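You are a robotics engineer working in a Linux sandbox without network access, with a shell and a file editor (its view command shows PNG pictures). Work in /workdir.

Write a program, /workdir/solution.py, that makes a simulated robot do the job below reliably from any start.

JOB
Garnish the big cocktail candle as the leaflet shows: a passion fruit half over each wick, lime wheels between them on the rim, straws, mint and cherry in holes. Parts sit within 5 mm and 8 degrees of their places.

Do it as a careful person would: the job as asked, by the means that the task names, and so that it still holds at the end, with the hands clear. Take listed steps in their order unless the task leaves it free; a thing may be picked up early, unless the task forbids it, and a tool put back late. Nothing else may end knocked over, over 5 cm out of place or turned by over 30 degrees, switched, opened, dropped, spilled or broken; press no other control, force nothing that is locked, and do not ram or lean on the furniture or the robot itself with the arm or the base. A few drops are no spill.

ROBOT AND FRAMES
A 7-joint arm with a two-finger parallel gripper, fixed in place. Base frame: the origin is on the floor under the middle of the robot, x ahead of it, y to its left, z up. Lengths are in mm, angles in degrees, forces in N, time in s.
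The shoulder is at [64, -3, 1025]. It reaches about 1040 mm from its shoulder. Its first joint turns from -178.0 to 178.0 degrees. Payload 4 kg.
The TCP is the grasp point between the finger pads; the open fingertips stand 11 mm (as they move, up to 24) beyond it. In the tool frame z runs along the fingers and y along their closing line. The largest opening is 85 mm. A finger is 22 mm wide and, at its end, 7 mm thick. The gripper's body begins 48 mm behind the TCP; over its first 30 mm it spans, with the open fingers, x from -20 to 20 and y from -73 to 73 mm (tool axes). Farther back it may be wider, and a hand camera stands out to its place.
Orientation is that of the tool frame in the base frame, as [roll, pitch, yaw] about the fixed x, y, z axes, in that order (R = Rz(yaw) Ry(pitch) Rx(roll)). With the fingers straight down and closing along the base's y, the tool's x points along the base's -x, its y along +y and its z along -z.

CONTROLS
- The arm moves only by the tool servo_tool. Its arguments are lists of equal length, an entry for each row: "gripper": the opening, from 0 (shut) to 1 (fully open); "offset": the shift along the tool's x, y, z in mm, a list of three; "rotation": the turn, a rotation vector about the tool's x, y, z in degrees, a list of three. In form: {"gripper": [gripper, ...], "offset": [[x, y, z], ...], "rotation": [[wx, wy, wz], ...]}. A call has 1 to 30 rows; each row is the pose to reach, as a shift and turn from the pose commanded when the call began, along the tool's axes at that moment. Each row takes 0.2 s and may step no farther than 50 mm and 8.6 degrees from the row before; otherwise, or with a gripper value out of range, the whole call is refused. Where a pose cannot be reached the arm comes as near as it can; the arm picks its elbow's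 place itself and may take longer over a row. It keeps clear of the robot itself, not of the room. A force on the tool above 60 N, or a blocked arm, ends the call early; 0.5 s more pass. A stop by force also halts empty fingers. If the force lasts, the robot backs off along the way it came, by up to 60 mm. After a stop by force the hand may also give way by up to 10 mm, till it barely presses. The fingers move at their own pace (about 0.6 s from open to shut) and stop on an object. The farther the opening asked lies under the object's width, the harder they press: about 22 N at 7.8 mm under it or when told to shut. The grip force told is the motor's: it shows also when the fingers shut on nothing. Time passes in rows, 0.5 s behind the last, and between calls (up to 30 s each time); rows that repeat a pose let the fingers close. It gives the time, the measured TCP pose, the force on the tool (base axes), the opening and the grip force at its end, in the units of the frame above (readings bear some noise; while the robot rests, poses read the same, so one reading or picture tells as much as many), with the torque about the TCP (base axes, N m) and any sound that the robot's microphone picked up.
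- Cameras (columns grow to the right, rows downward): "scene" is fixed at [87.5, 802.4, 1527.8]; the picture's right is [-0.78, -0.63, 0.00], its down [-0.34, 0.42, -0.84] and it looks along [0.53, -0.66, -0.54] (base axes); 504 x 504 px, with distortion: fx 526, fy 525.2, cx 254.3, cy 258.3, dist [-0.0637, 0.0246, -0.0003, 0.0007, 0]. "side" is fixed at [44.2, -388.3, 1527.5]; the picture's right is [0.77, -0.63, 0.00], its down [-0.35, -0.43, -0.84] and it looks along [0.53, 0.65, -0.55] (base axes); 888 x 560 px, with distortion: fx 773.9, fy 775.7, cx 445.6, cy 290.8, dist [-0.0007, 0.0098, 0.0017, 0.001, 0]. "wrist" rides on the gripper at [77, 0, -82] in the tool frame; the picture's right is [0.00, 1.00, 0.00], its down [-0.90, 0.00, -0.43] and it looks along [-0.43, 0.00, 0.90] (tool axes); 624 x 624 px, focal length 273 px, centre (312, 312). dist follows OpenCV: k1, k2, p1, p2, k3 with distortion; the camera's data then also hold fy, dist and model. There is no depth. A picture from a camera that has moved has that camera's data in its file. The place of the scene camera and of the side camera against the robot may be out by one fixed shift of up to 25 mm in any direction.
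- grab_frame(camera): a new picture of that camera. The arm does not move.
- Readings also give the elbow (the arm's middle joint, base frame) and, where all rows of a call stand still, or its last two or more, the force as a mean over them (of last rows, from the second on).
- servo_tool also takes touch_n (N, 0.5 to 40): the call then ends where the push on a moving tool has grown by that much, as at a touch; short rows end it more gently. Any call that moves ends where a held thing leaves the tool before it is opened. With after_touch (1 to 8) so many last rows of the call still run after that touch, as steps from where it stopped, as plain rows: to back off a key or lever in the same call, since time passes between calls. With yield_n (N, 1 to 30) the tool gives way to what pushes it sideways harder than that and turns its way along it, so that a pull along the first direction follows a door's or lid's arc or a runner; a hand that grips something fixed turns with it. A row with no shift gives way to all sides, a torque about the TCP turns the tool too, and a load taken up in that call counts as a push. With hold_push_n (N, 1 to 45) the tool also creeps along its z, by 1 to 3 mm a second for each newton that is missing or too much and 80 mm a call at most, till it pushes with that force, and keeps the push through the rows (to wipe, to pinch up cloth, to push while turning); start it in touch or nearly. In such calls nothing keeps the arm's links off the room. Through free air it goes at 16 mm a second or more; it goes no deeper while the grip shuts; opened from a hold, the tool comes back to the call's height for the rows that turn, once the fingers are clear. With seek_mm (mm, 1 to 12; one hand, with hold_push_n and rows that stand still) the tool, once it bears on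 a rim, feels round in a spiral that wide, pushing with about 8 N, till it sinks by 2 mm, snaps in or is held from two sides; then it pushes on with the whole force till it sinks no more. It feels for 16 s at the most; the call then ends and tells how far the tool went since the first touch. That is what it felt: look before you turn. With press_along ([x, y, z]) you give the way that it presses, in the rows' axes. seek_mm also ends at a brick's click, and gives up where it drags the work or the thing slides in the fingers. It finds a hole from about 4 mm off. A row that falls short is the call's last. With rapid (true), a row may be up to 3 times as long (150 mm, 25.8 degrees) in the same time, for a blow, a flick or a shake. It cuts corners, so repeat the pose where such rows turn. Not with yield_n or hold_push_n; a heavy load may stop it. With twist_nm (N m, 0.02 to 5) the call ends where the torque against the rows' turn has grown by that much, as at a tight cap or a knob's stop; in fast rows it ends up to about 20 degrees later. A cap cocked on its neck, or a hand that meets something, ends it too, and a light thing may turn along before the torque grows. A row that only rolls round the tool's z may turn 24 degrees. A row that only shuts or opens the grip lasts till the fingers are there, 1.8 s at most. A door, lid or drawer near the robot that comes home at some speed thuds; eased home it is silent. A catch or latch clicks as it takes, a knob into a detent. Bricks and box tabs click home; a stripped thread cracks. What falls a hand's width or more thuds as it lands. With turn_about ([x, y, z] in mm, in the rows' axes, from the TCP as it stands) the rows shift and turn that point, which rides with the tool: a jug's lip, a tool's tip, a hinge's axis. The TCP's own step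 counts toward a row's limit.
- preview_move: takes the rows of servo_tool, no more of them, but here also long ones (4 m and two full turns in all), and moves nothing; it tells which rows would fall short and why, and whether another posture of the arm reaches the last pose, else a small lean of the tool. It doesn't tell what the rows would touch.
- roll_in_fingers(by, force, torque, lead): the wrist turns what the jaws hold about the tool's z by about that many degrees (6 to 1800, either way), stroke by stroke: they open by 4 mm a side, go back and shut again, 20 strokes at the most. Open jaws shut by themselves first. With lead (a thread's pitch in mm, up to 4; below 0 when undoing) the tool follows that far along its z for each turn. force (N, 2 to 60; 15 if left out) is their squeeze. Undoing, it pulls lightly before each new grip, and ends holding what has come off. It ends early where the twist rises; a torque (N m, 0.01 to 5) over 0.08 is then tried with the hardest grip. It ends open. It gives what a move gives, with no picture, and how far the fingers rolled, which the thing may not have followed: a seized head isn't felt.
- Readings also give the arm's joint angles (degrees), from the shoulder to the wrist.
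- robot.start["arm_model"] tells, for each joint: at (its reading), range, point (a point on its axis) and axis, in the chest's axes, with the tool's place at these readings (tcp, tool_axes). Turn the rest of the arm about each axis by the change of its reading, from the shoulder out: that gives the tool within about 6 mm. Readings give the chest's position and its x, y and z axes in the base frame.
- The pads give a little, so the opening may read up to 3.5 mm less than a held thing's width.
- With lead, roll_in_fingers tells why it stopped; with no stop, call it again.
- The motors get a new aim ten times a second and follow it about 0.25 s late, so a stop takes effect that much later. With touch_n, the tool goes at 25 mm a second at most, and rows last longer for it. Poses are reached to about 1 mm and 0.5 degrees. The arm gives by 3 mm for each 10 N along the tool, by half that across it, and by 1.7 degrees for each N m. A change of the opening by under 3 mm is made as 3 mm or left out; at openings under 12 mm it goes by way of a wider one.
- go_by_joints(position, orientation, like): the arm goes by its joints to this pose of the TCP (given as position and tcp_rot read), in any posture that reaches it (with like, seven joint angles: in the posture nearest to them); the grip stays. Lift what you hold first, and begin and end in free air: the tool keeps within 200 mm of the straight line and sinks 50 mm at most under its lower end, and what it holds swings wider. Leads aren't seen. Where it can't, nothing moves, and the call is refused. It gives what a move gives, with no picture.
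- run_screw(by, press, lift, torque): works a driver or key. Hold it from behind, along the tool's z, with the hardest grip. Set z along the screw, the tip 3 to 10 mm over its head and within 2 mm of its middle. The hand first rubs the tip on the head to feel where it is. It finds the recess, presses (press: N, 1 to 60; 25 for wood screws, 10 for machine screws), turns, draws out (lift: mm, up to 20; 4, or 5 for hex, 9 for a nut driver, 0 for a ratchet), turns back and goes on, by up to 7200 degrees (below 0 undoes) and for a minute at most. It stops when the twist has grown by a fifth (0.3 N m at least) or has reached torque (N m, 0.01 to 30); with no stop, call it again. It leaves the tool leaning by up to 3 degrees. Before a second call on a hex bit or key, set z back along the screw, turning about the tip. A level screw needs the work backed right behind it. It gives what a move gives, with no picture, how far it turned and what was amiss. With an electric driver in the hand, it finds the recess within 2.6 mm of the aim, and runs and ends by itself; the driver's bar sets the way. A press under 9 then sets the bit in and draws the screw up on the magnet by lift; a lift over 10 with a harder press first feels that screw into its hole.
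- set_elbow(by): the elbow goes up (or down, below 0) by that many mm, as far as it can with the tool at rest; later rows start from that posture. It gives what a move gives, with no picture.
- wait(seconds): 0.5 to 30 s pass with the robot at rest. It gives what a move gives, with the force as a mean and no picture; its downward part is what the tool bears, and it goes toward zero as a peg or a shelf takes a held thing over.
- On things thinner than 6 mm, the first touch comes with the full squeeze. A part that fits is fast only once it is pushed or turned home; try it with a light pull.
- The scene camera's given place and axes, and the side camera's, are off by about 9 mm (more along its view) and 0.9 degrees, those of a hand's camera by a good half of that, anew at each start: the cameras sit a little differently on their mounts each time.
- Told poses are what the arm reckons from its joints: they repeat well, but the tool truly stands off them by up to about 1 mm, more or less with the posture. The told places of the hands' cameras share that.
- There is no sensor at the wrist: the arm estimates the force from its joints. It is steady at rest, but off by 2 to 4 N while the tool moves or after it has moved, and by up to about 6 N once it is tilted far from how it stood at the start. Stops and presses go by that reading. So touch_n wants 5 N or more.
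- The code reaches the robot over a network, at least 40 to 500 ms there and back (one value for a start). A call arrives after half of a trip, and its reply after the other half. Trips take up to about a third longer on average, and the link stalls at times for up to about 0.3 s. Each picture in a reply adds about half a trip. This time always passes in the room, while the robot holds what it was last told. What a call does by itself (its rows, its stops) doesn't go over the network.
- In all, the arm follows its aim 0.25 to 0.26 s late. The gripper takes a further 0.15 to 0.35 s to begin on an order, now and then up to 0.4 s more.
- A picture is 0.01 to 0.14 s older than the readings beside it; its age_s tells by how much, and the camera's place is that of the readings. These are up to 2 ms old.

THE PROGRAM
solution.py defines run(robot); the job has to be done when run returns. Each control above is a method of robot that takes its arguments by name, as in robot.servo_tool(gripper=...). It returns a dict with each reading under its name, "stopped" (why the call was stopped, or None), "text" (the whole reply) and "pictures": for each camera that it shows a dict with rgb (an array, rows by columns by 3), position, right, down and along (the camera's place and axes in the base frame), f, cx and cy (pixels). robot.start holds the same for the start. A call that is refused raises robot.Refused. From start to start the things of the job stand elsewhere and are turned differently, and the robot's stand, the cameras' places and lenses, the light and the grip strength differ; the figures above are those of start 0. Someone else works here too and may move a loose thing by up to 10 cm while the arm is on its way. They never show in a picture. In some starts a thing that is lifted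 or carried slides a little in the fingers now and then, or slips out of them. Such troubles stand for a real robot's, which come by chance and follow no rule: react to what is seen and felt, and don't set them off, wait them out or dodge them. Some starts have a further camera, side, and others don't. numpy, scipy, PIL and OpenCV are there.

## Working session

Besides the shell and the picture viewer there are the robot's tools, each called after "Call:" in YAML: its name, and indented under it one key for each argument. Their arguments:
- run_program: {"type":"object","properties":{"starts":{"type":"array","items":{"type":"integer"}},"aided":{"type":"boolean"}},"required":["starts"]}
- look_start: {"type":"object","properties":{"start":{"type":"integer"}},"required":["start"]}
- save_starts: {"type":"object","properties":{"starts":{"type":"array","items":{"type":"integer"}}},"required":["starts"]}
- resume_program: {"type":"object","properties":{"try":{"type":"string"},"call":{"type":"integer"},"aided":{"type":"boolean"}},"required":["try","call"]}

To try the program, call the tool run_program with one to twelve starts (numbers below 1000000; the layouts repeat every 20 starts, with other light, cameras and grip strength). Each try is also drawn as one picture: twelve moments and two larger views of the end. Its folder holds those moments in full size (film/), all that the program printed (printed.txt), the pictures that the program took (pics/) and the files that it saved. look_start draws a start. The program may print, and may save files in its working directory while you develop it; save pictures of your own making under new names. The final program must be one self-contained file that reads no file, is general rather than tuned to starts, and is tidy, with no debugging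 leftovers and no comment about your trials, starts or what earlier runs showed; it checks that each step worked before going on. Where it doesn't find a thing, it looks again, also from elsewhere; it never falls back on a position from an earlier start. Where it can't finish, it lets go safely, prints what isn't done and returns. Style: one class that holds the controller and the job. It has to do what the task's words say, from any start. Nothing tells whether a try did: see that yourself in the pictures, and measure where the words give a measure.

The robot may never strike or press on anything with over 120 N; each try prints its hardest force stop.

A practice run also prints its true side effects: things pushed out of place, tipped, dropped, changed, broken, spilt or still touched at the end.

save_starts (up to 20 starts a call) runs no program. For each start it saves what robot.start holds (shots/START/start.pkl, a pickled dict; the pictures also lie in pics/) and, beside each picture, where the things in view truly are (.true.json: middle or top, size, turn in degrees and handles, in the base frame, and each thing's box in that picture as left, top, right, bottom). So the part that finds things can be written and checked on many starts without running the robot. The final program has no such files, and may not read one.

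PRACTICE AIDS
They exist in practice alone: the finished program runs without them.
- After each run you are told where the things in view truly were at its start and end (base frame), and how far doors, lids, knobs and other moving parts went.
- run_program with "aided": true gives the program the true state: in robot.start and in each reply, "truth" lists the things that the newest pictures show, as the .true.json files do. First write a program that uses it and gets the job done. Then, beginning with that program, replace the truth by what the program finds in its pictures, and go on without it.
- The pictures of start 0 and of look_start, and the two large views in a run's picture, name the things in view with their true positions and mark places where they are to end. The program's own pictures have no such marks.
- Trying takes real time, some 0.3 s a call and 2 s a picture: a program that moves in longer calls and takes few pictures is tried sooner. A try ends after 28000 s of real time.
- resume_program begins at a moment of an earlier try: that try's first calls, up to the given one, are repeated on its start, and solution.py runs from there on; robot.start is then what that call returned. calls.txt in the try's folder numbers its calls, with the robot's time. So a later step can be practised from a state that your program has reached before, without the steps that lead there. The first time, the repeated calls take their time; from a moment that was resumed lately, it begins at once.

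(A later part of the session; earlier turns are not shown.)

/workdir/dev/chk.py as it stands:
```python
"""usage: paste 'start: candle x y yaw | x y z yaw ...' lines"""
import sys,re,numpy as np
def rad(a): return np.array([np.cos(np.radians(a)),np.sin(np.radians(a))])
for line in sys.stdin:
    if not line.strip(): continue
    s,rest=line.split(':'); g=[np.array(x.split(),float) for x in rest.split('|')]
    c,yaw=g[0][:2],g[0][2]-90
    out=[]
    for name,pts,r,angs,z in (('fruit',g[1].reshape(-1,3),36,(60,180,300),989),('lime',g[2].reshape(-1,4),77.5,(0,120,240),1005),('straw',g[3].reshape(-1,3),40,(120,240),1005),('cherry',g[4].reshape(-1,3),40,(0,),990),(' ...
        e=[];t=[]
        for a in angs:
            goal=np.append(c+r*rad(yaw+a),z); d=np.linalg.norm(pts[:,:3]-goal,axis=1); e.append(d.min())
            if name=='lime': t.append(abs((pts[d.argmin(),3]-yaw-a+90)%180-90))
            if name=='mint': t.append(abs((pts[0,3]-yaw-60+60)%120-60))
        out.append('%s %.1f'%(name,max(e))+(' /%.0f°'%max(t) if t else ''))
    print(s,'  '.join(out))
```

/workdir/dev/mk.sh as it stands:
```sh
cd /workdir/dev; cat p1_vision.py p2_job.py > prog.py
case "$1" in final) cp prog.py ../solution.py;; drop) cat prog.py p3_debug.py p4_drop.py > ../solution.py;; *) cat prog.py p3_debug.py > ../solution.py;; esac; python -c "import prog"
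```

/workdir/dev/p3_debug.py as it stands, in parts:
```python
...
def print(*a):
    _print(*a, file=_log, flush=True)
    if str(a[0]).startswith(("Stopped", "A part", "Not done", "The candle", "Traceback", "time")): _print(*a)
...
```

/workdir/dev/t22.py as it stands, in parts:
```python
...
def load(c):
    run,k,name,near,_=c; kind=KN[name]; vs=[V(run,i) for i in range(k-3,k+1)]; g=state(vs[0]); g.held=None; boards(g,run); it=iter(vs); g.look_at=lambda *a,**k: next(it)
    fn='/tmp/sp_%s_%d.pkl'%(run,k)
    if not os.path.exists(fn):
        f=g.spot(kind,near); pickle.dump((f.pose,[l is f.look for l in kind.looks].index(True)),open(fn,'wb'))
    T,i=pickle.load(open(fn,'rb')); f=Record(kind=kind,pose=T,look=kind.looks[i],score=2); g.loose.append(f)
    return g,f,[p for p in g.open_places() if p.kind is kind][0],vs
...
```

Call:
run_program:
  starts: [207,208,209,210,211,212,213,214,215,216]

```text
start 207: the program ran to its end; ended at 841 s after 499 calls; force stops 0; side effects: none; picture: runs/021_start207/film.png
truly, at the start (base frame, mm): big cocktail candle middle [586.0, 34.0, 956.0], turned -80.0 degrees; passion fruit half middle [513.0, 317.0, 919.0], turned -92.0 degrees; passion fruit half middle [579.0, 315.0, 919.0], turned -92.0 degrees; passion fruit half middle [664.0, 324.0, 919.0], turned 161.0 degrees; lime wheel middle [518.0, 226.0, 937.0], turned -92.0 degrees; lime wheel middle [576.0, 225.0, 937.0], turned -92.0 degrees; lime wheel middle [634.0, 223.0, 937.0], turned -92.0 degrees; striped wax straw middle [641.0, -127.0, 961.0], turned -94.0 degrees; striped wax straw middle [635.0, -207.0, 961.0], turned -94.0 degrees; cherry pick middle [553.0, -202.0, 946.0], turned -94.0 degrees; mint sprig middle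 [559.0, -122.0, 955.0], turned -94.0 degrees; pick board middle [598.0, -164.0, 915.0], turned -94.0 degrees
truly, at the end (base frame, mm): big cocktail candle middle [586.0, 34.0, 956.0], turned -80.0 degrees; passion fruit half middle [574.0, 0.0, 989.0], turned -21.0 degrees; passion fruit half middle [563.0, 60.0, 989.0], turned -172.0 degrees; passion fruit half middle [621.0, 41.0, 989.0], turned 20.0 degrees; lime wheel middle [636.0, -25.0, 1005.0], turned -51.0 degrees; lime wheel middle [510.0, 21.0, 1005.0], turned 9.0 degrees; lime wheel middle [613.0, 106.0, 1005.0], turned 69.0 degrees; striped wax straw middle [599.0, 72.0, 1005.0], turned -172.0 degrees; striped wax straw middle [612.0, 3.0, 1005.0], turned -77.0 degrees; cherry pick middle [548.0, 26.0, 990.0], turned -24.0 degrees; mint sprig middle [590.0, 36.0, 998.0], turned 11.0 degrees; pick board middle [598.0, -164.0, 915.0], turned -94.0 degrees; fruit board middle [578.0, 270.0, 917.0], turned -92.0 degrees; garnish leaflet middle [810.0, 265.0, 1033.0], turned -90.0 degrees; steel pouring jug middle [909.0, -16.0, 978.0], turned 38.0 degrees; waxy teaspoon middle [821.0, -175.0, 907.0], turned -1.0 degrees
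truly, parts that move: kitchen scale tare button slides from 0 (shut) to 2 (open) mm: -0 at the start, -0 to -0 on the way, -0 at the end
The candle is garnished.

start 208: the program ran to its end; ended at 749 s after 508 calls; force stops 0; side effects: none; picture: runs/021_start208/film.png
truly, at the start (base frame, mm): big cocktail candle middle [500.0, -51.0, 956.0], turned -90.0 degrees; passion fruit half middle [399.0, 234.0, 919.0], turned -146.0 degrees; passion fruit half middle [481.0, 225.0, 919.0], turned -90.0 degrees; passion fruit half middle [559.0, 219.0, 919.0], turned -59.0 degrees; lime wheel middle [424.0, 135.0, 937.0], turned -90.0 degrees; lime wheel middle [482.0, 135.0, 937.0], turned -90.0 degrees; lime wheel middle [540.0, 135.0, 937.0], turned -90.0 degrees; striped wax straw middle [520.0, -251.0, 961.0], turned -96.0 degrees; striped wax straw middle [512.0, -331.0, 961.0], turned -96.0 degrees; cherry pick middle [430.0, -324.0, 946.0], turned -96.0 degrees; mint sprig middle [438.0, -244.0, 955.0], turned -96.0 degrees; fruit board middle [482.0, 180.0, 917.0], turned -90.0 degrees; garnish leaflet middle [710.0, 165.0, 1033.0], turned -90.0 degrees
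truly, at the end (base frame, mm): big cocktail candle middle [500.0, -51.0, 956.0], turned -90.0 degrees; passion fruit half middle [482.0, -82.0, 989.0], turned -107.0 degrees; passion fruit half middle [536.0, -51.0, 989.0], turned 180.0 degrees; passion fruit half middle [482.0, -20.0, 989.0], turned -148.0 degrees; lime wheel middle [539.0, -117.0, 1005.0], turned -60.0 degrees; lime wheel middle [422.0, -54.0, 1005.0], turned -1.0 degrees; lime wheel middle [538.0, 16.0, 1005.0], turned 60.0 degrees; striped wax straw middle [520.0, -16.0, 1005.0], turned 95.0 degrees; striped wax straw middle [520.0, -85.0, 1005.0], turned -9.0 degrees; cherry pick middle [461.0, -51.0, 990.0], turned 14.0 degrees; mint sprig middle [500.0, -54.0, 998.0], turned -121.0 degrees; garnish leaflet middle [710.0, 165.0, 1033.0], turned -90.0 degrees; fruit board middle [482.0, 180.0, 917.0], turned -90.0 degrees; pick board middle [476.0, -287.0, 915.0], turned -96.0 degrees; steel pouring jug middle [809.0, -116.0, 978.0], turned 38.0 degrees; waxy teaspoon middle [721.0, -275.0, 907.0], turned -1.0 degrees
truly, parts that move: kitchen scale tare button slides from 0 (shut) to 2 (open) mm: -0 at the start, -0 to -0 on the way, -0 at the end
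The candle is garnished.

start 209: the program ran to its end; ended at 813 s after 515 calls; force stops 0; side effects: none; picture: runs/021_start209/film.png
truly, at the start (base frame, mm): big cocktail candle middle [520.0, 101.0, 956.0], turned -115.0 degrees; passion fruit half middle [464.0, 375.0, 919.0], turned -90.0 degrees; passion fruit half middle [530.0, 375.0, 919.0], turned -90.0 degrees; passion fruit half middle [600.0, 365.0, 919.0], turned -100.0 degrees; lime wheel middle [472.0, 285.0, 937.0], turned -90.0 degrees; lime wheel middle [530.0, 285.0, 937.0], turned -90.0 degrees; lime wheel middle [588.0, 285.0, 937.0], turned -90.0 degrees; striped wax straw middle [555.0, -86.0, 961.0], turned -81.0 degrees; striped wax straw middle [568.0, -165.0, 961.0], turned -81.0 degrees; cherry pick middle [488.0, -180.0, 946.0], turned -81.0 degrees; mint sprig middle [475.0, -101.0, 955.0], turned -81.0 degrees; fruit board middle [530.0, 330.0, 917.0], turned -90.0 degrees
truly, at the end (base frame, mm): big cocktail candle middle [520.0, 101.0, 956.0], turned -115.0 degrees; passion fruit half middle [491.0, 81.0, 989.0], turned -55.0 degrees; passion fruit half middle [552.0, 85.0, 989.0], turned 12.0 degrees; passion fruit half middle [517.0, 137.0, 989.0], turned 43.0 degrees; lime wheel middle [526.0, 24.0, 1005.0], turned 95.0 degrees; lime wheel middle [450.0, 135.0, 1005.0], turned -25.0 degrees; lime wheel middle [584.0, 146.0, 1005.0], turned -145.0 degrees; striped wax straw middle [553.0, 124.0, 1005.0], turned -71.0 degrees; striped wax straw middle [523.0, 61.0, 1005.0], turned -108.0 degrees; cherry pick middle [485.0, 118.0, 990.0], turned -86.0 degrees; mint sprig middle [521.0, 100.0, 998.0], turned -25.0 degrees; pick board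 middle [524.0, -130.0, 915.0], turned -82.0 degrees; fruit board middle [533.0, 332.0, 917.0], turned -91.0 degrees; garnish leaflet middle [760.0, 315.0, 1033.0], turned -90.0 degrees; steel pouring jug middle [859.0, 34.0, 978.0], turned 38.0 degrees
truly, parts that move: kitchen scale tare button slides from 0 (shut) to 2 (open) mm: -0 at the start, -0 to -0 on the way, -0 at the end
The candle is garnished.

start 210: the program ran to its end; ended at 571 s after 425 calls; force stops 0; side effects: none; picture: runs/021_start210/film.png
truly, at the start (base frame, mm): big cocktail candle middle [454.0, 30.0, 956.0], turned -89.0 degrees; passion fruit half middle [414.0, 275.0, 919.0], turned -90.0 degrees; passion fruit half middle [480.0, 275.0, 919.0], turned -90.0 degrees; passion fruit half middle [546.0, 275.0, 919.0], turned -90.0 degrees; lime wheel middle [422.0, 185.0, 937.0], turned -90.0 degrees; lime wheel middle [480.0, 185.0, 937.0], turned -90.0 degrees; lime wheel middle [538.0, 185.0, 937.0], turned -90.0 degrees; striped wax straw middle [538.0, -181.0, 961.0], turned -107.0 degrees; striped wax straw middle [515.0, -257.0, 961.0], turned -107.0 degrees; cherry pick middle [436.0, -235.0, 946.0], turned -107.0 degrees; mint sprig middle [459.0, -158.0, 955.0], turned -107.0 degrees; pick board middle [488.0, -207.0, 915.0], turned -107.0 degrees; waxy teaspoon middle [721.0, -225.0, 907.0], turned -1.0 degrees
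truly, at the end (base frame, mm): big cocktail candle middle [454.0, 30.0, 956.0], turned -89.0 degrees; passion fruit half middle [435.0, -1.0, 989.0], turned -29.0 degrees; passion fruit half middle [489.0, 31.0, 989.0], turned 132.0 degrees; passion fruit half middle [436.0, 61.0, 989.0], turned -167.0 degrees; lime wheel middle [493.0, 97.0, 1005.0], turned 59.0 degrees; lime wheel middle [493.0, -37.0, 1005.0], turned -60.0 degrees; lime wheel middle [376.0, 30.0, 1005.0], turned -2.0 degrees; striped wax straw middle [473.0, 65.0, 1005.0], turned -166.0 degrees; striped wax straw middle [474.0, -5.0, 1005.0], turned 54.0 degrees; cherry pick middle [414.0, 29.0, 990.0], turned -36.0 degrees; mint sprig middle [452.0, 29.0, 999.0], turned -119.0 degrees; fruit board middle [480.0, 230.0, 917.0], turned -90.0 degrees; garnish leaflet middle [710.0, 215.0, 1033.0], turned -90.0 degrees; pick board middle [488.0, -207.0, 915.0], turned -107.0 degrees; steel pouring jug middle [809.0, -66.0, 978.0], turned 38.0 degrees
truly, parts that move: kitchen scale tare button slides from 0 (shut) to 2 (open) mm: -0 at the start, -0 to -0 on the way, -0 at the end
The candle is garnished.

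start 211: the program ran to its end; ended at 604 s after 421 calls; force stops 0; side effects: none; picture: runs/021_start211/film.png
truly, at the start (base frame, mm): big cocktail candle middle [475.0, 28.0, 956.0], turned -95.0 degrees; passion fruit half middle [414.0, 275.0, 919.0], turned -90.0 degrees; passion fruit half middle [480.0, 275.0, 919.0], turned -90.0 degrees; passion fruit half middle [546.0, 275.0, 919.0], turned -90.0 degrees; lime wheel middle [422.0, 185.0, 937.0], turned -90.0 degrees; lime wheel middle [480.0, 185.0, 937.0], turned -90.0 degrees; lime wheel middle [538.0, 185.0, 937.0], turned -90.0 degrees; striped wax straw middle [544.0, -200.0, 961.0], turned -103.0 degrees; striped wax straw middle [526.0, -278.0, 961.0], turned -103.0 degrees; cherry pick middle [446.0, -260.0, 946.0], turned -103.0 degrees; mint sprig middle [464.0, -182.0, 955.0], turned -103.0 degrees; fruit board middle [480.0, 230.0, 917.0], turned -90.0 degrees; garnish leaflet middle [710.0, 215.0, 1033.0], turned -90.0 degrees
truly, at the end (base frame, mm): big cocktail candle middle [475.0, 28.0, 956.0], turned -95.0 degrees; passion fruit half middle [460.0, 61.0, 989.0], turned 177.0 degrees; passion fruit half middle [454.0, -3.0, 989.0], turned -36.0 degrees; passion fruit half middle [511.0, 26.0, 989.0], turned 176.0 degrees; lime wheel middle [520.0, 91.0, 1005.0], turned 53.0 degrees; lime wheel middle [508.0, -42.0, 1005.0], turned -66.0 degrees; lime wheel middle [398.0, 35.0, 1005.0], turned -6.0 degrees; striped wax straw middle [492.0, -9.0, 1005.0], turned -10.0 degrees; striped wax straw middle [498.0, 60.0, 1005.0], turned -46.0 degrees; cherry pick middle [436.0, 32.0, 990.0], turned 12.0 degrees; mint sprig middle [478.0, 29.0, 998.0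], turned -4.0 degrees; fruit board middle [480.0, 230.0, 917.0], turned -90.0 degrees; garnish leaflet middle [710.0, 215.0, 1033.0], turned -90.0 degrees; pick board middle [496.0, -229.0, 915.0], turned -103.0 degrees; steel pouring jug middle [809.0, -66.0, 978.0], turned 38.0 degrees
truly, parts that move: kitchen scale tare button slides from 0 (shut) to 2 (open) mm: -0 at the start, -0 to -0 on the way, -0 at the end
The candle is garnished.

start 212: the program ran to its end; ended at 613 s after 452 calls; force stops 0; side effects: none; picture: runs/021_start212/film.png
truly, at the start (base frame, mm): big cocktail candle middle [576.0, -16.0, 956.0], turned 71.0 degrees; passion fruit half middle [514.0, 275.0, 919.0], turned -90.0 degrees; passion fruit half middle [580.0, 275.0, 919.0], turned -90.0 degrees; passion fruit half middle [646.0, 275.0, 919.0], turned -90.0 degrees; lime wheel middle [522.0, 185.0, 937.0], turned -90.0 degrees; lime wheel middle [580.0, 185.0, 937.0], turned -90.0 degrees; lime wheel middle [638.0, 185.0, 937.0], turned -90.0 degrees; striped wax straw middle [593.0, -175.0, 961.0], turned -84.0 degrees; striped wax straw middle [601.0, -254.0, 961.0], turned -84.0 degrees; cherry pick middle [520.0, -264.0, 946.0], turned -84.0 degrees; mint sprig middle [512.0, -184.0, 955.0], turned -84.0 degrees; fruit board middle [580.0, 230.0, 917.0], turned -90.0 degrees
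truly, at the end (base frame, mm): big cocktail candle middle [576.0, -16.0, 956.0], turned 71.0 degrees; passion fruit half middle [604.0, 8.0, 989.0], turned 61.0 degrees; passion fruit half middle [543.0, -4.0, 989.0], turned -69.0 degrees; passion fruit half middle [583.0, -51.0, 989.0], turned 19.0 degrees; lime wheel middle [518.0, -66.0, 1005.0], turned 41.0 degrees; lime wheel middle [650.0, -41.0, 1005.0], turned 162.0 degrees; lime wheel middle [561.0, 60.0, 1005.0], turned 101.0 degrees; striped wax straw middle [569.0, 24.0, 1005.0], turned 137.0 degrees; striped wax straw middle [546.0, -42.0, 1005.0], turned -12.0 degrees; cherry pick middle [613.0, -28.0, 990.0], turned -22.0 degrees; mint sprig middle [578.0, -15.0, 999.0], turned 41.0 degrees; pick board middle [557.0, -219.0, 915.0], turned -84.0 degrees; fruit board middle [580.0, 230.0, 917.0], turned -90.0 degrees; garnish leaflet middle [822.0, 215.0, 1033.0], turned -90.0 degrees; steel pouring jug middle [909.0, -66.0, 978.0], turned 38.0 degrees; waxy teaspoon middle [821.0, -225.0, 907.0], turned -1.0 degrees
truly, parts that move: kitchen scale tare button slides from 0 (shut) to 2 (open) mm: -0 at the start, -0 to -0 on the way, -0 at the end
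The candle is garnished.

start 213: the program ran to its end; ended at 638 s after 445 calls; force stops 0; side effects: none; picture: runs/021_start213/film.png
truly, at the start (base frame, mm): big cocktail candle middle [555.0, 14.0, 956.0], turned 180.0 degrees; passion fruit half middle [527.0, 298.0, 919.0], turned -94.0 degrees; passion fruit half middle [592.0, 293.0, 919.0], turned -94.0 degrees; passion fruit half middle [658.0, 288.0, 919.0], turned -94.0 degrees; lime wheel middle [528.0, 207.0, 937.0], turned -94.0 degrees; lime wheel middle [586.0, 203.0, 937.0], turned -94.0 degrees; lime wheel middle [644.0, 199.0, 937.0], turned -94.0 degrees; striped wax straw middle [623.0, -180.0, 961.0], turned -95.0 degrees; striped wax straw middle [616.0, -260.0, 961.0], turned -95.0 degrees; cherry pick middle [535.0, -254.0, 946.0], turned -95.0 degrees; mint sprig middle [542.0, -174.0, 955.0], turned -95.0 degrees; pick board middle [580.0, -216.0, 915.0], turned -95.0 degrees
truly, at the end (base frame, mm): big cocktail candle middle [555.0, 14.0, 956.0], turned 180.0 degrees; passion fruit half middle [525.0, 32.0, 989.0], turned -124.0 degrees; passion fruit half middle [554.0, -22.0, 989.0], turned -5.0 degrees; passion fruit half middle [587.0, 32.0, 989.0], turned -1.0 degrees; lime wheel middle [487.0, -24.0, 1005.0], turned 30.0 degrees; lime wheel middle [555.0, 91.0, 1005.0], turned -93.0 degrees; lime wheel middle [621.0, -26.0, 1005.0], turned 150.0 degrees; striped wax straw middle [589.0, -7.0, 1005.0], turned 43.0 degrees; striped wax straw middle [520.0, -6.0, 1005.0], turned -10.0 degrees; cherry pick middle [555.0, 54.0, 990.0], turned -105.0 degrees; mint sprig middle [554.0, 12.0, 998.0], turned -91.0 degrees; pick board middle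 [580.0, -216.0, 915.0], turned -95.0 degrees; fruit board middle [589.0, 248.0, 917.0], turned -94.0 degrees; garnish leaflet middle [810.0, 215.0, 1033.0], turned -90.0 degrees; steel pouring jug middle [909.0, -66.0, 978.0], turned 38.0 degrees
truly, parts that move: kitchen scale tare button slides from 0 (shut) to 2 (open) mm: -0 at the start, -0 to -0 on the way, -0 at the end
The candle is garnished.

start 214: the program ran to its end; ended at 672 s after 432 calls; force stops 0; side effects: none; picture: runs/021_start214/film.png
truly, at the start (base frame, mm): big cocktail candle middle [568.0, 77.0, 956.0], turned -93.0 degrees; passion fruit half middle [514.0, 375.0, 919.0], turned -90.0 degrees; passion fruit half middle [580.0, 375.0, 919.0], turned -90.0 degrees; passion fruit half middle [665.0, 394.0, 919.0], turned -68.0 degrees; lime wheel middle [522.0, 285.0, 937.0], turned -90.0 degrees; lime wheel middle [580.0, 285.0, 937.0], turned -90.0 degrees; lime wheel middle [638.0, 285.0, 937.0], turned -90.0 degrees; striped wax straw middle [637.0, -100.0, 961.0], turned -95.0 degrees; striped wax straw middle [630.0, -180.0, 961.0], turned -95.0 degrees; cherry pick middle [549.0, -174.0, 946.0], turned -95.0 degrees; mint sprig middle [556.0, -94.0, 955.0], turned -95.0 degrees; pick board middle [594.0, -137.0, 915.0], turned -95.0 degrees
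truly, at the end (base frame, mm): big cocktail candle middle [568.0, 77.0, 956.0], turned -93.0 degrees; passion fruit half middle [549.0, 47.0, 989.0], turned -32.0 degrees; passion fruit half middle [603.0, 75.0, 989.0], turned 177.0 degrees; passion fruit half middle [551.0, 108.0, 989.0], turned -163.0 degrees; lime wheel middle [609.0, 142.0, 1005.0], turned 59.0 degrees; lime wheel middle [604.0, 8.0, 1005.0], turned -62.0 degrees; lime wheel middle [490.0, 80.0, 1005.0], turned -2.0 degrees; striped wax straw middle [590.0, 110.0, 1005.0], turned -92.0 degrees; striped wax straw middle [586.0, 41.0, 1005.0], turned 22.0 degrees; cherry pick middle [529.0, 79.0, 990.0], turned 13.0 degrees; mint sprig middle [565.0, 75.0, 998.0], turned -124.0 degrees; pick board middle [594.0, -137.0, 915.0], turned -95.0 degrees; fruit board middle [580.0, 330.0, 917.0], turned -90.0 degrees; garnish leaflet middle [810.0, 315.0, 1033.0], turned -90.0 degrees; steel pouring jug middle [909.0, 34.0, 978.0], turned 38.0 degrees; waxy teaspoon middle [821.0, -125.0, 907.0], turned -1.0 degrees
truly, parts that move: kitchen scale tare button slides from 0 (shut) to 2 (open) mm: -0 at the start, -0 to -0 on the way, -0 at the end
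The candle is garnished.

start 215: the program ran to its end; ended at 660 s after 483 calls; force stops 0; side effects: none; picture: runs/021_start215/film.png
truly, at the start (base frame, mm): big cocktail candle middle [530.0, -52.0, 956.0], turned -69.0 degrees; passion fruit half middle [464.0, 244.0, 919.0], turned -90.0 degrees; passion fruit half middle [530.0, 244.0, 919.0], turned -90.0 degrees; passion fruit half middle [596.0, 244.0, 919.0], turned -90.0 degrees; lime wheel middle [473.0, 154.0, 937.0], turned -90.0 degrees; lime wheel middle [531.0, 154.0, 937.0], turned -90.0 degrees; lime wheel middle [589.0, 154.0, 937.0], turned -90.0 degrees; striped wax straw middle [574.0, -209.0, 961.0], turned -90.0 degrees; striped wax straw middle [575.0, -289.0, 961.0], turned -90.0 degrees; cherry pick middle [493.0, -291.0, 946.0], turned -90.0 degrees; mint sprig middle [492.0, -211.0, 955.0], turned -90.0 degrees; pick board middle [534.0, -250.0, 915.0], turned -90.0 degrees
truly, at the end (base frame, mm): big cocktail candle middle [530.0, -52.0, 956.0], turned -69.0 degrees; passion fruit half middle [525.0, -88.0, 989.0], turned -30.0 degrees; passion fruit half middle [564.0, -39.0, 989.0], turned 162.0 degrees; passion fruit half middle [502.0, -29.0, 989.0], turned -178.0 degrees; lime wheel middle [543.0, 24.0, 1005.0], turned -100.0 degrees; lime wheel middle [590.0, -102.0, 1005.0], turned 141.0 degrees; lime wheel middle [457.0, -79.0, 1005.0], turned 21.0 degrees; striped wax straw middle [561.0, -78.0, 1005.0], turned 37.0 degrees; striped wax straw middle [537.0, -13.0, 1005.0], turned -49.0 degrees; cherry pick middle [493.0, -66.0, 990.0], turned -18.0 degrees; mint sprig middle [531.0, -51.0, 999.0], turned 20.0 degrees; pick board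 middle [534.0, -250.0, 915.0], turned -90.0 degrees; garnish leaflet middle [760.0, 165.0, 1033.0], turned -90.0 degrees; fruit board middle [530.0, 199.0, 917.0], turned -90.0 degrees; steel pouring jug middle [859.0, -116.0, 978.0], turned 38.0 degrees; waxy teaspoon middle [771.0, -275.0, 907.0], turned -1.0 degrees
truly, parts that move: kitchen scale tare button slides from 0 (shut) to 2 (open) mm: -0 at the start, -0 to -0 on the way, -0 at the end
The candle is garnished.

start 216: the program ran to its end; ended at 591 s after 427 calls; force stops 0; side effects: none; picture: runs/021_start216/film.png
truly, at the start (base frame, mm): big cocktail candle middle [428.0, 2.0, 956.0], turned 38.0 degrees; passion fruit half middle [359.0, 293.0, 919.0], turned -88.0 degrees; passion fruit half middle [425.0, 295.0, 919.0], turned -88.0 degrees; passion fruit half middle [491.0, 297.0, 919.0], turned -88.0 degrees; lime wheel middle [369.0, 203.0, 937.0], turned -88.0 degrees; lime wheel middle [427.0, 205.0, 937.0], turned -88.0 degrees; lime wheel middle [485.0, 206.0, 937.0], turned -88.0 degrees; striped wax straw middle [479.0, -193.0, 961.0], turned -88.0 degrees; striped wax straw middle [482.0, -273.0, 961.0], turned -88.0 degrees; cherry pick middle [400.0, -277.0, 946.0], turned -88.0 degrees; mint sprig middle [397.0, -197.0, 955.0], turned -88.0 degrees; fruit board middle [426.0, 250.0, 917.0], turned -88.0 degrees
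truly, at the end (base frame, mm): big cocktail candle middle [428.0, 2.0, 956.0], turned 38.0 degrees; passion fruit half middle [414.0, -33.0, 989.0], turned -31.0 degrees; passion fruit half middle [463.0, 6.0, 989.0], turned -79.0 degrees; passion fruit half middle [404.0, 30.0, 989.0], turned 179.0 degrees; lime wheel middle [351.0, -10.0, 1005.0], turned 8.0 degrees; lime wheel middle [455.0, 74.0, 1005.0], turned 71.0 degrees; lime wheel middle [476.0, -59.0, 1005.0], turned -51.0 degrees; striped wax straw middle [388.0, -4.0, 1005.0], turned -10.0 degrees; striped wax straw middle [442.0, 39.0, 1005.0], turned 113.0 degrees; cherry pick middle [453.0, -31.0, 990.0], turned -9.0 degrees; mint sprig middle [430.0, 0.0, 998.0], turned 8.0 degrees; garnish leaflet middle [660.0, 215.0, 1033.0], turned -90.0 degrees; pick board middle [440.0, -234.0, 915.0], turned -88.0 degrees; fruit board middle [426.0, 250.0, 917.0], turned -88.0 degrees; steel pouring jug middle [759.0, -66.0, 978.0], turned 38.0 degrees
truly, parts that move: kitchen scale tare button slides from 0 (shut) to 2 (open) mm: -0 at the start, -0 to -0 on the way, -0 at the end
The candle is garnished.
```

```bash
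cd /workdir/dev; python chk.py <<'EOF'
207: 586 34 -80 | 574 0 989 563 60 989 621 41 989 | 636 -25 1005 -51 510 21 1005 9 613 106 1005 69 | 599 72 1005 612 3 1005 | 548 26 990 | 590 36 998 11
208: 500 -51 -90 | 482 -82 989 536 -51 989 482 -20 989 | 539 -117 1005 -60 422 -54 1005 -1 538 16 1005 60 | 520 -16 1005 520 -85 1005 | 461 -51 990 | 500 -54 998 -121
209: 520 101 -115 | 491 81 989 552 85 989 517 137 989 | 526 24 1005 95 450 135 1005 -25 584 146 1005 -145 | 553 124 1005 523 61 1005 | 485 118 990 | 521 100 998 -25
210: 454 30 -89 | 435 -1 989 489 31 989 436 61 989 | 493 97 1005 59 493 -37 1005 -60 376 30 1005 -2 | 473 65 1005 474 -5 1005 | 414 29 990 | 452 29 999 -119
211: 475 28 -95 | 460 61 989 454 -3 989 511 26 989 | 520 91 1005 53 508 -42 1005 -66 398 35 1005 -6 | 492 -9 1005 498 60 1005 | 436 32 990 | 478 29 998 -4
212: 576 -16 71 | 604 8 989 543 -4 989 583 -51 989 | 518 -66 1005 41 650 -41 1005 162 561 60 1005 101 | 569 24 1005 546 -42 1005 | 613 -28 990 | 578 -15 999 41
213: 555 14 180 | 525 32 989 554 -22 989 587 32 989 | 487 -24 1005 30 555 91 1005 -93 621 -26 1005 150 | 589 -7 1005 520 -6 1005 | 555 54 990 | 554 12 998 -91
214: 568 77 -93 | 549 47 989 603 75 989 551 108 989 | 609 142 1005 59 604 8 1005 -62 490 80 1005 -2 | 590 110 1005 586 41 1005 | 529 79 990 | 565 75 998 -124
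215: 530 -52 -69 | 525 -88 989 564 -39 989 502 -29 989 | 543 24 1005 -100 590 -102 1005 141 457 -79 1005 21 | 561 -78 1005 537 -13 1005 | 493 -66 990 | 531 -51 999 20
216: 428 2 38 | 414 -33 989 463 6 989 404 30 989 | 351 -10 1005 8 455 74 1005 71 476 -59 1005 -51 | 388 -4 1005 442 39 1005 | 453 -31 990 | 430 0 998 8
EOF
head -c 900 ../runs/021_start209/calls.txt; echo; for s in 207 208 209 215; do echo == $s; ls ../runs/021_start$s/pics | grep -c png; grep -ciE "left the tool|thud" ../runs/021_start$s/calls.txt; done
```

```text
207 fruit 1.6  lime 1.0 /1°  straw 0.8  cherry 1.7  mint 4.5 /1°
208 fruit 0.2  lime 3.0 /1°  straw 0.6  cherry 1.0  mint 3.0 /1°
209 fruit 1.0  lime 1.3 /0°  straw 0.5  cherry 1.3  mint 1.4 /0°
210 fruit 1.6  lime 1.6 /3°  straw 0.9  cherry 0.3  mint 2.4 /0°
211 fruit 1.6  lime 0.7 /2°  straw 0.8  cherry 1.0  mint 3.2 /1°
212 fruit 1.1  lime 1.0 /1°  straw 1.0  cherry 1.3  mint 2.4 /0°
213 fruit 1.2  lime 1.7 /3°  straw 1.2  cherry 0.0  mint 2.2 /1°
214 fruit 1.3  lime 1.2 /2°  straw 0.6  cherry 0.9  mint 3.6 /1°
215 fruit 0.8  lime 1.2 /1°  straw 0.9  cherry 0.5  mint 1.7 /1°
216 fruit 1.9  lime 2.0 /3°  straw 1.0  cherry 1.5  mint 2.8 /0°
1 1.7 s servo_tool
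2 8.9 s go_by_joints
3 10.1 s servo_tool
4 10.3 s grab_frame
5 12.4 s servo_tool
6 12.6 s grab_frame
7 14.9 s servo_tool
8 15.1 s grab_frame
9 17.2 s servo_tool
10 17.4 s grab_frame
11 20.9 s servo_tool
12 21.1 s grab_frame
13 24.6 s servo_tool
14 24.9 s grab_frame
15 28.4 s servo_tool
16 28.6 s grab_frame
17 30.2 s servo_tool
18 30.5 s grab_frame
19 34.0 s servo_tool
20 34.2 s grab_frame
21 36.3 s servo_tool
22 36.5 s grab_frame
23 38.3 s servo_tool
24 38.5 s grab_frame
25 40.6 s servo_tool
26 40.8 s grab_frame
27 46.3 s servo_tool
28 46.5 s grab_frame
29 48.3 s servo_tool
30 48.5 s grab_frame
31 50.5 s servo_tool
32 54.8 s servo_tool
33 56.0 s servo_tool
34 57.1 s servo_tool
35 58.2 s servo_tool
36 58.5 s grab_frame
37 61.3 s servo_tool
38 62.4 s servo_tool
39 63.5 s servo_tool
40 64.7 s servo_tool
41 66.9 s servo_tool
42 69.4 s servo_tool
43 71.1 s servo_tool
44 73.
== 207
109
0
== 208
116
0
== 209
114
0
== 215
108
0
```

View /workdir/runs/021_start209/film.png

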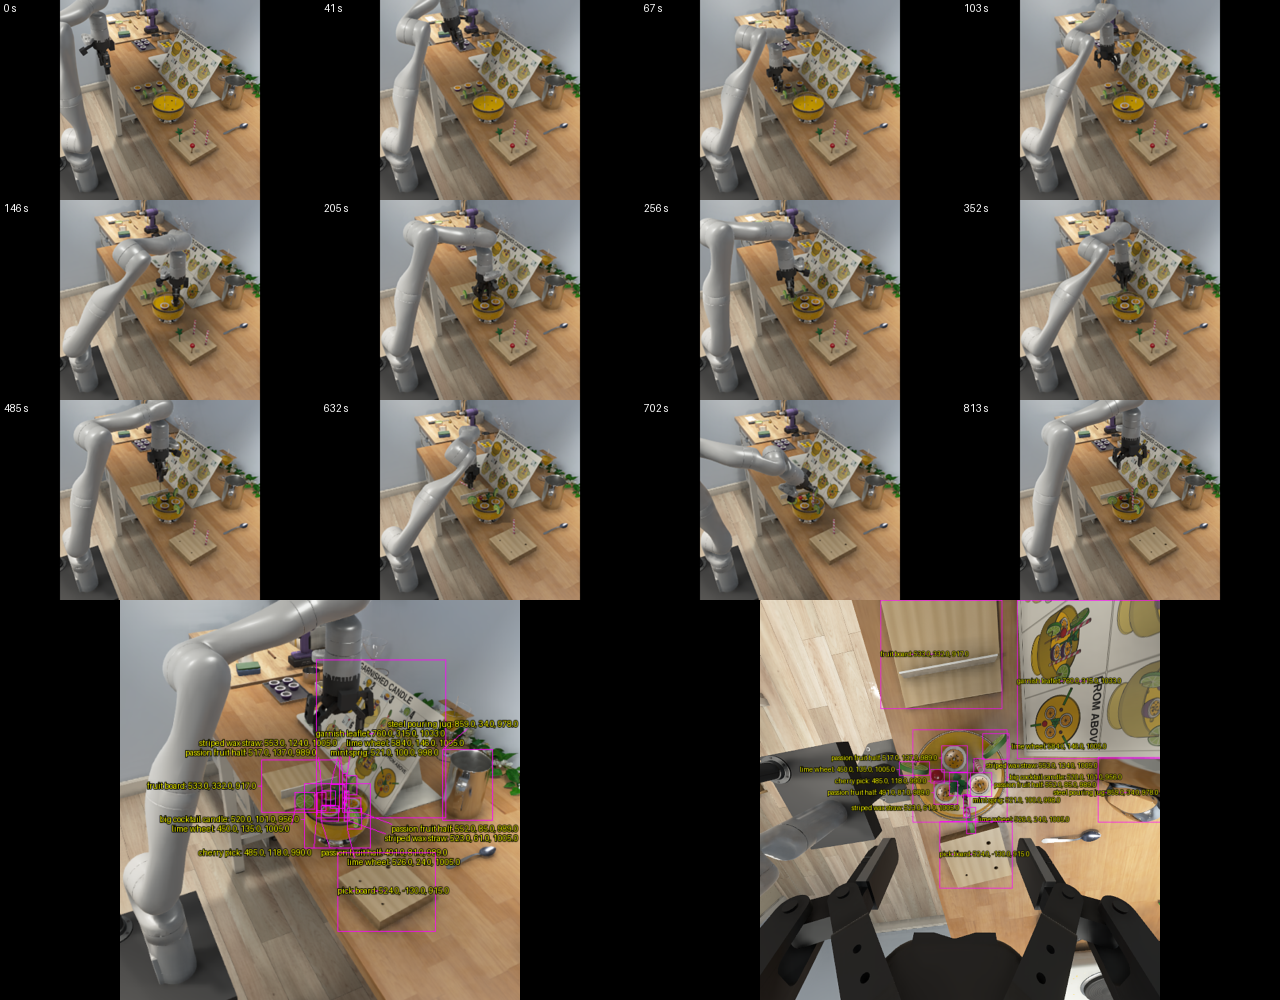

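```bash
cd /workdir/dev; cat > sheet.py <<'EOF'
import sys,glob,cv2,numpy as np
d,a,b,out=sys.argv[1],int(sys.argv[2]),int(sys.argv[3]),sys.argv[4]; step=int(sys.argv[5]) if len(sys.argv)>5 else 1
F=sorted(glob.glob('/workdir/runs/%s/pics/*wrist.png'%d))[a:b:step]; n=6 if len(F)>12 else 4; s=1320//n
ims=[]
for k,f in enumerate(F):
    im=cv2.resize(cv2.imread(f)[60:560,62:562],(s,s),interpolation=cv2.INTER_AREA); cv2.putText(im,str(a+k*step),(3,14),0,0.5,(0,255,255),1); ims.append(im)
while len(ims)%n: ims.append(np.zeros_like(ims[0]))
cv2.imwrite(out,np.vstack([np.hstack(ims[i:i+n]) for i in range(0,len(ims),n)]))
EOF
cat > seq.py <<'EOF'
import sys,glob,json,numpy as np
for d in sys.argv[1:]:
    F=sorted(glob.glob('/workdir/runs/%s/pics/*wrist.json'%d)); o=[]
    for k,f in enumerate(F):
        j=json.load(open(f)); R=np.array([j['right'],j['down'],j['along']]).T
        p=np.array(j['position'])+R@[0,34.4,106.8]
        if k>=13: o.append('%d:%d,%d,%d'%(k,*(p/10).round()))
    print(d,' '.join(o))
EOF
ls ../runs/021_start209/pics | head -4; python seq.py 021_start207 021_start208 021_start209 021_start215
```

```text
000_scene.json
000_scene.png
000_side.json
000_side.png
021_start207 13:51,25,105 14:51,32,105 15:51,32,97 16:57,0,106 17:57,0,105 18:57,0,101 19:57,0,104 20:63,26,105 21:66,33,105 22:66,33,97 23:62,4,106 24:62,4,105 25:62,4,101 26:62,4,105 27:62,26,105 28:58,32,105 29:58,32,97 30:56,6,106 31:56,6,105 32:56,6,101 33:56,6,105 34:51,23,105 35:58,23,105 36:58,23,100 37:51,2,109 38:51,2,107 39:51,2,106 40:51,2,104 41:51,2,109 42:51,2,107 43:51,2,106 44:51,2,104 45:51,2,109 46:51,2,107 47:51,2,106 48:51,2,103 49:51,2,107 50:45,23,106 51:52,22,106 52:52,23,100 53:64,-3,110 54:64,-3,107 55:64,-3,106 56:64,-3,104 57:64,-3,107 58:70,22,106 59:64,22,106 60:63,22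,100 61:61,11,110 62:61,11,107 63:61,11,106 64:61,11,105 65:61,11,110 66:61,11,107 67:61,11,106 68:61,11,103 69:61,11,107 70:52,-6,106 71:55,-12,106 72:55,-12,104 73:59,3,114 74:59,3,109 75:59,3,109 76:59,3,109 77:59,3,108 78:59,3,105 79:59,3,108 80:62,-18,107 81:55,-20,107 82:55,-20,102 83:55,3,114 84:55,3,108 85:55,3,107 86:55,3,103 87:55,3,107 88:67,-14,108 89:64,-21,107 90:63,-21,105 91:61,0,117 92:61,0,110 93:61,0,109 94:61,0,106 95:61,0,109 96:67,-6,109 97:64,-13,109 98:64,-13,105 99:59,7,118 100:60,7,110 101:60,7,109 102:60,7,106 103:60,7,109 104:51,3,113 105:58,2,111 106:59,4,111
021_start208 13:42,17,105 14:40,24,105 15:40,23,97 16:48,-8,106 17:48,-8,105 18:48,-8,101 19:48,-8,105 20:41,23,105 21:48,23,105 22:48,23,97 23:54,-5,106 24:54,-5,105 25:54,-5,101 26:54,-5,105 27:59,16,104 28:56,22,105 29:56,22,97 30:48,-2,106 31:48,-2,105 32:48,-2,101 33:48,-2,105 34:41,14,105 35:48,14,105 36:48,14,100 37:42,-5,113 38:50,-5,111 39:49,-5,112 40:40,-2,112 41:31,8,112 42:47,9,112 43:40,20,112 44:36,-8,112 45:27,3,112 46:43,3,112 47:36,14,112 48:48,7,105 49:42,3,105 50:41,4,95 51:42,12,112 52:33,23,112 53:49,23,112 54:42,34,112 55:50,30,105 56:48,23,105 57:48,23,97 58:42,-3,109 59:42,-3,105 60:42,-3,104 61:42,-3,101 62:42,-3,109 63:36,13,106 64:42,13,106 65:42,13,100 66:54,-12,110 67:54,-12,108 68:54,-12,107 69:54,-12,104 70:54,-12,107 71:47,13,106 72:54,13,106 73:54,13,100 74:54,2,110 75:54,2,107 76:54,2,106 77:54,2,103 78:54,2,107 79:49,-19,106 80:44,-24,106 81:44,-24,104 82:50,-6,114 83:50,-6,109 84:50,-6,108 85:50,-6,105 86:50,-6,108 87:50,-33,107 88:43,-32,107 89:43,-32,102 90:46,-5,114 91:46,-5,108 92:46,-5,107 93:46,-5,103 94:46,-5,107 95:52,-26,107 96:51,-33,107 97:51,-33,105 98:52,-9,117 99:52,-8,110 100:52,-9,109 101:52,-8,106 102:52,-8,109 103:45,-23,109 104:52,-25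,109 105:52,-25,105 106:52,-2,118 107:52,-2,110 108:52,-2,109 109:52,-1,106 110:52,-1,109 111:42,-5,113 112:50,-5,112 113:49,-5,111
021_start209 13:46,31,105 14:46,38,105 15:46,38,97 16:49,8,106 17:49,8,105 18:49,8,101 19:49,8,104 20:58,33,104 21:53,38,104 22:53,38,97 23:55,9,106 24:55,9,105 25:55,9,101 26:55,9,104 27:55,32,104 28:60,37,105 29:60,37,97 30:52,14,106 31:51,14,104 32:52,14,100 33:52,14,104 34:46,29,105 35:53,29,105 36:53,29,100 37:45,14,109 38:45,14,107 39:45,14,106 40:45,14,103 41:45,14,107 42:40,29,106 43:47,29,106 44:47,29,100 45:53,2,109 46:52,2,107 47:52,2,106 48:52,2,103 49:52,2,106 50:52,29,105 51:59,29,106 52:59,29,100 53:58,15,109 54:58,15,107 55:58,15,106 56:58,15,103 57:58,15,106 58:51,-3,106 59:48,-10,105 60:48,-10,104 61:53,11,114 62:53,11,109 63:53,11,109 64:53,11,108 65:53,11,105 66:53,11,108 67:48,-11,107 68:49,-18,107 69:49,-18,102 70:48,12,114 71:48,12,108 72:48,12,107 73:48,12,103 74:49,12,107 75:62,-11,107 76:57,-16,107 77:57,-16,105 78:43,10,113 79:52,11,111 80:52,10,111 81:49,-20,112 82:40,-9,112 83:56,-9,111 84:49,2,111 85:57,-1,108 86:51,-5,108 87:51,-5,99 88:44,30,111 89:35,41,112 90:51,41,112 91:44,52,111 92:55,47,110 93:49,43,109 94:49,43,97 95:50,5,120 96:50,5,111 97:50,5,110 98:50,5,106 99:50,5,110 100:51,-3,108 101:55,-8,109 102:55,-8,105 103:55,12,118 104:55,12,110 105:55,13,110 106:55,13,109 107:55,12,106 108:55,12,109 109:43,10,113 110:52,11,111 111:52,10,111
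021_start215 13:48,18,104 14:46,24,105 15:46,24,97 16:52,-9,106 17:52,-9,105 18:52,-9,101 19:52,-9,105 20:48,20,104 21:53,24,105 22:53,24,97 23:56,-4,106 24:56,-4,105 25:56,-4,101 26:56,-4,105 27:66,21,104 28:60,24,105 29:60,24,97 30:50,-3,106 31:50,-3,105 32:50,-3,101 33:50,-3,105 34:52,16,105 35:59,15,105 36:59,16,100 37:46,-8,109 38:46,-8,107 39:46,-8,106 40:45,-8,103 41:46,-8,107 42:46,16,106 43:53,15,105 44:53,16,100 45:59,-10,109 46:59,-10,107 47:59,-10,106 48:59,-10,103 49:59,-10,107 50:54,16,106 51:47,16,106 52:47,16,100 53:54,3,110 54:54,3,107 55:54,3,106 56:54,3,103 57:54,3,107 58:45,-15,106 59:48,-21,106 60:48,-21,104 61:54,-6,114 62:54,-6,109 63:54,-6,108 64:54,-6,104 65:54,-6,108 66:56,-27,107 67:49,-29,107 68:49,-29,102 69:49,-7,114 70:49,-7,108 71:49,-7,107 72:49,-7,106 73:49,-7,115 74:49,-7,108 75:49,-7,107 76:49,-7,106 77:49,-7,115 78:49,-7,108 79:49,-7,108 80:49,-7,107 81:50,-7,106 82:49,-7,115 83:49,-7,108 84:49,-7,107 85:49,-6,103 86:49,-7,107 87:60,-15,107 88:57,-21,107 89:57,-21,105 90:56,-8,117 91:56,-8,110 92:56,-8,109 93:56,-8,106 94:56,-8,109 95:50,-28,108 96:57,-29,108 97:57,-29,105 98:54,-1,118 99:54,-1,110 100:54,-1,109 101:54,-1,106 102:54,-1,109 103:45,-5,114 104:53,-6,112 105:53,-5,112
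```

```bash
cd /workdir/dev; python - <<'EOF'
import glob,cv2,numpy as np
sel=[(208,[36,37,48,50,57,61]),(209,[77,78,85,87,94,98]),(207,[39,40,44,48,64,68]),(215,[71,72,76,80,81,85])]
rows=[]
for s,ks in sel:
    F=sorted(glob.glob('/workdir/runs/021_start%d/pics/*wrist.png'%s)); r=[]
    for k in ks:
        im=cv2.imread(F[k]); im=im[60:560,62:562] if s in(208,209) else im[270:510,192:432]
        im=cv2.resize(im,(250,250),interpolation=cv2.INTER_AREA); cv2.putText(im,'%d:%d'%(s,k),(3,14),0,0.5,(255,0,0),2); r.append(im)
    rows.append(np.hstack(r))
cv2.imwrite('a.png',np.vstack(rows))
EOF
```

```text
(no output)
```

View /workdir/dev/a.png

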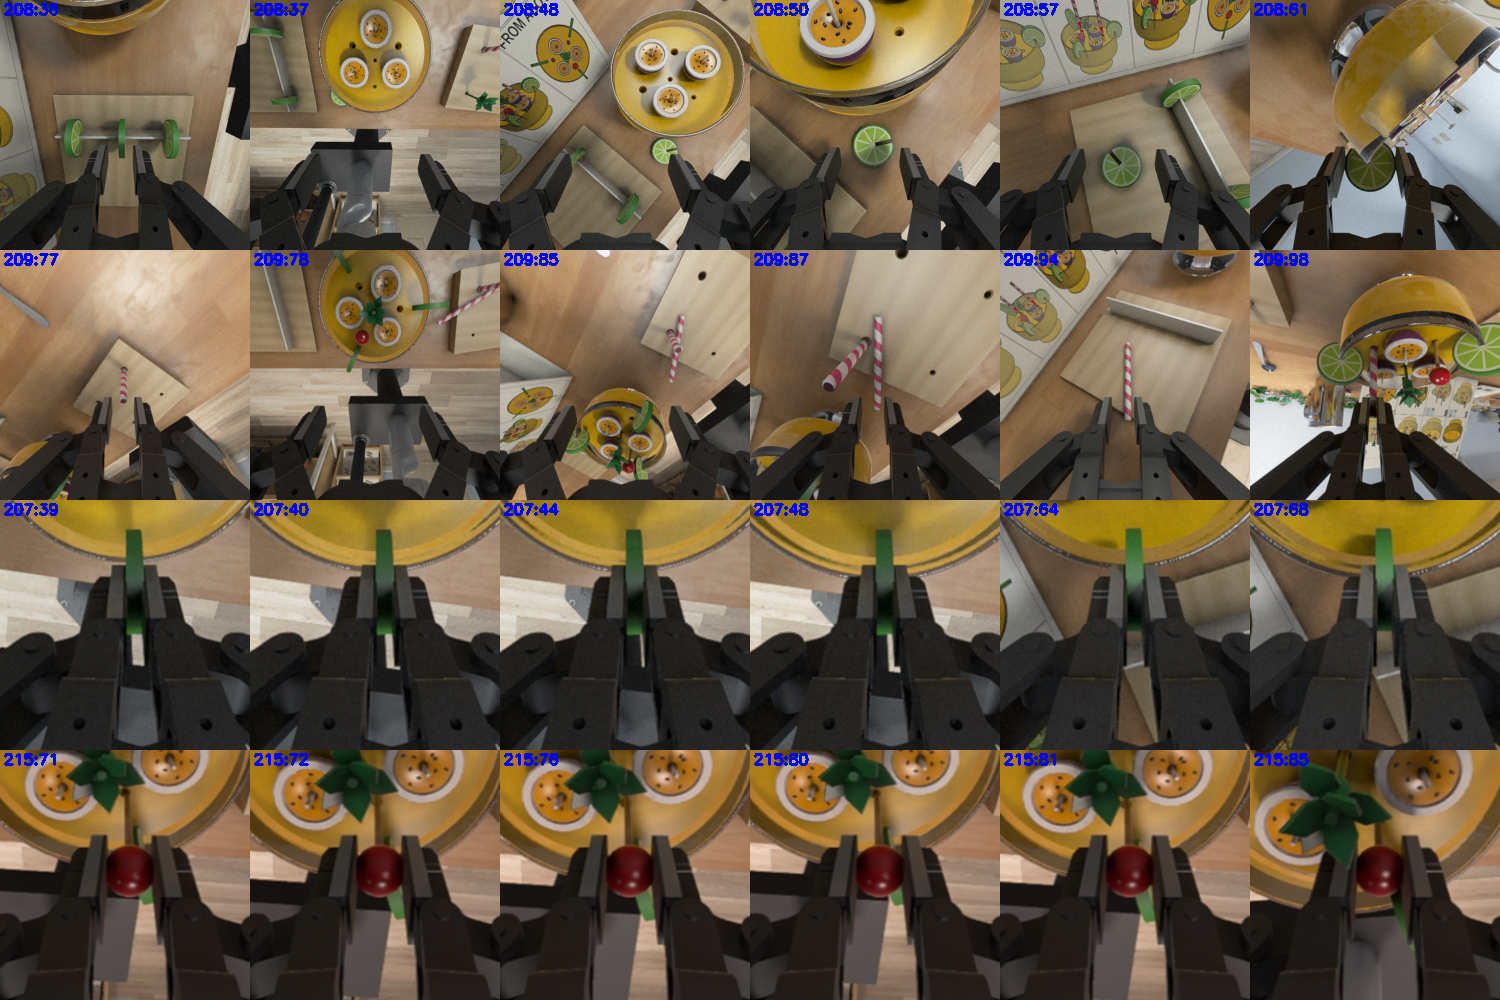

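```bash
cd /workdir/dev; cp ../solution.py final_v1.py; cp p1_vision.py p1_v5.py; cp p2_job.py p2_v5.py; sh mk.sh
```

```text
(no output)
```

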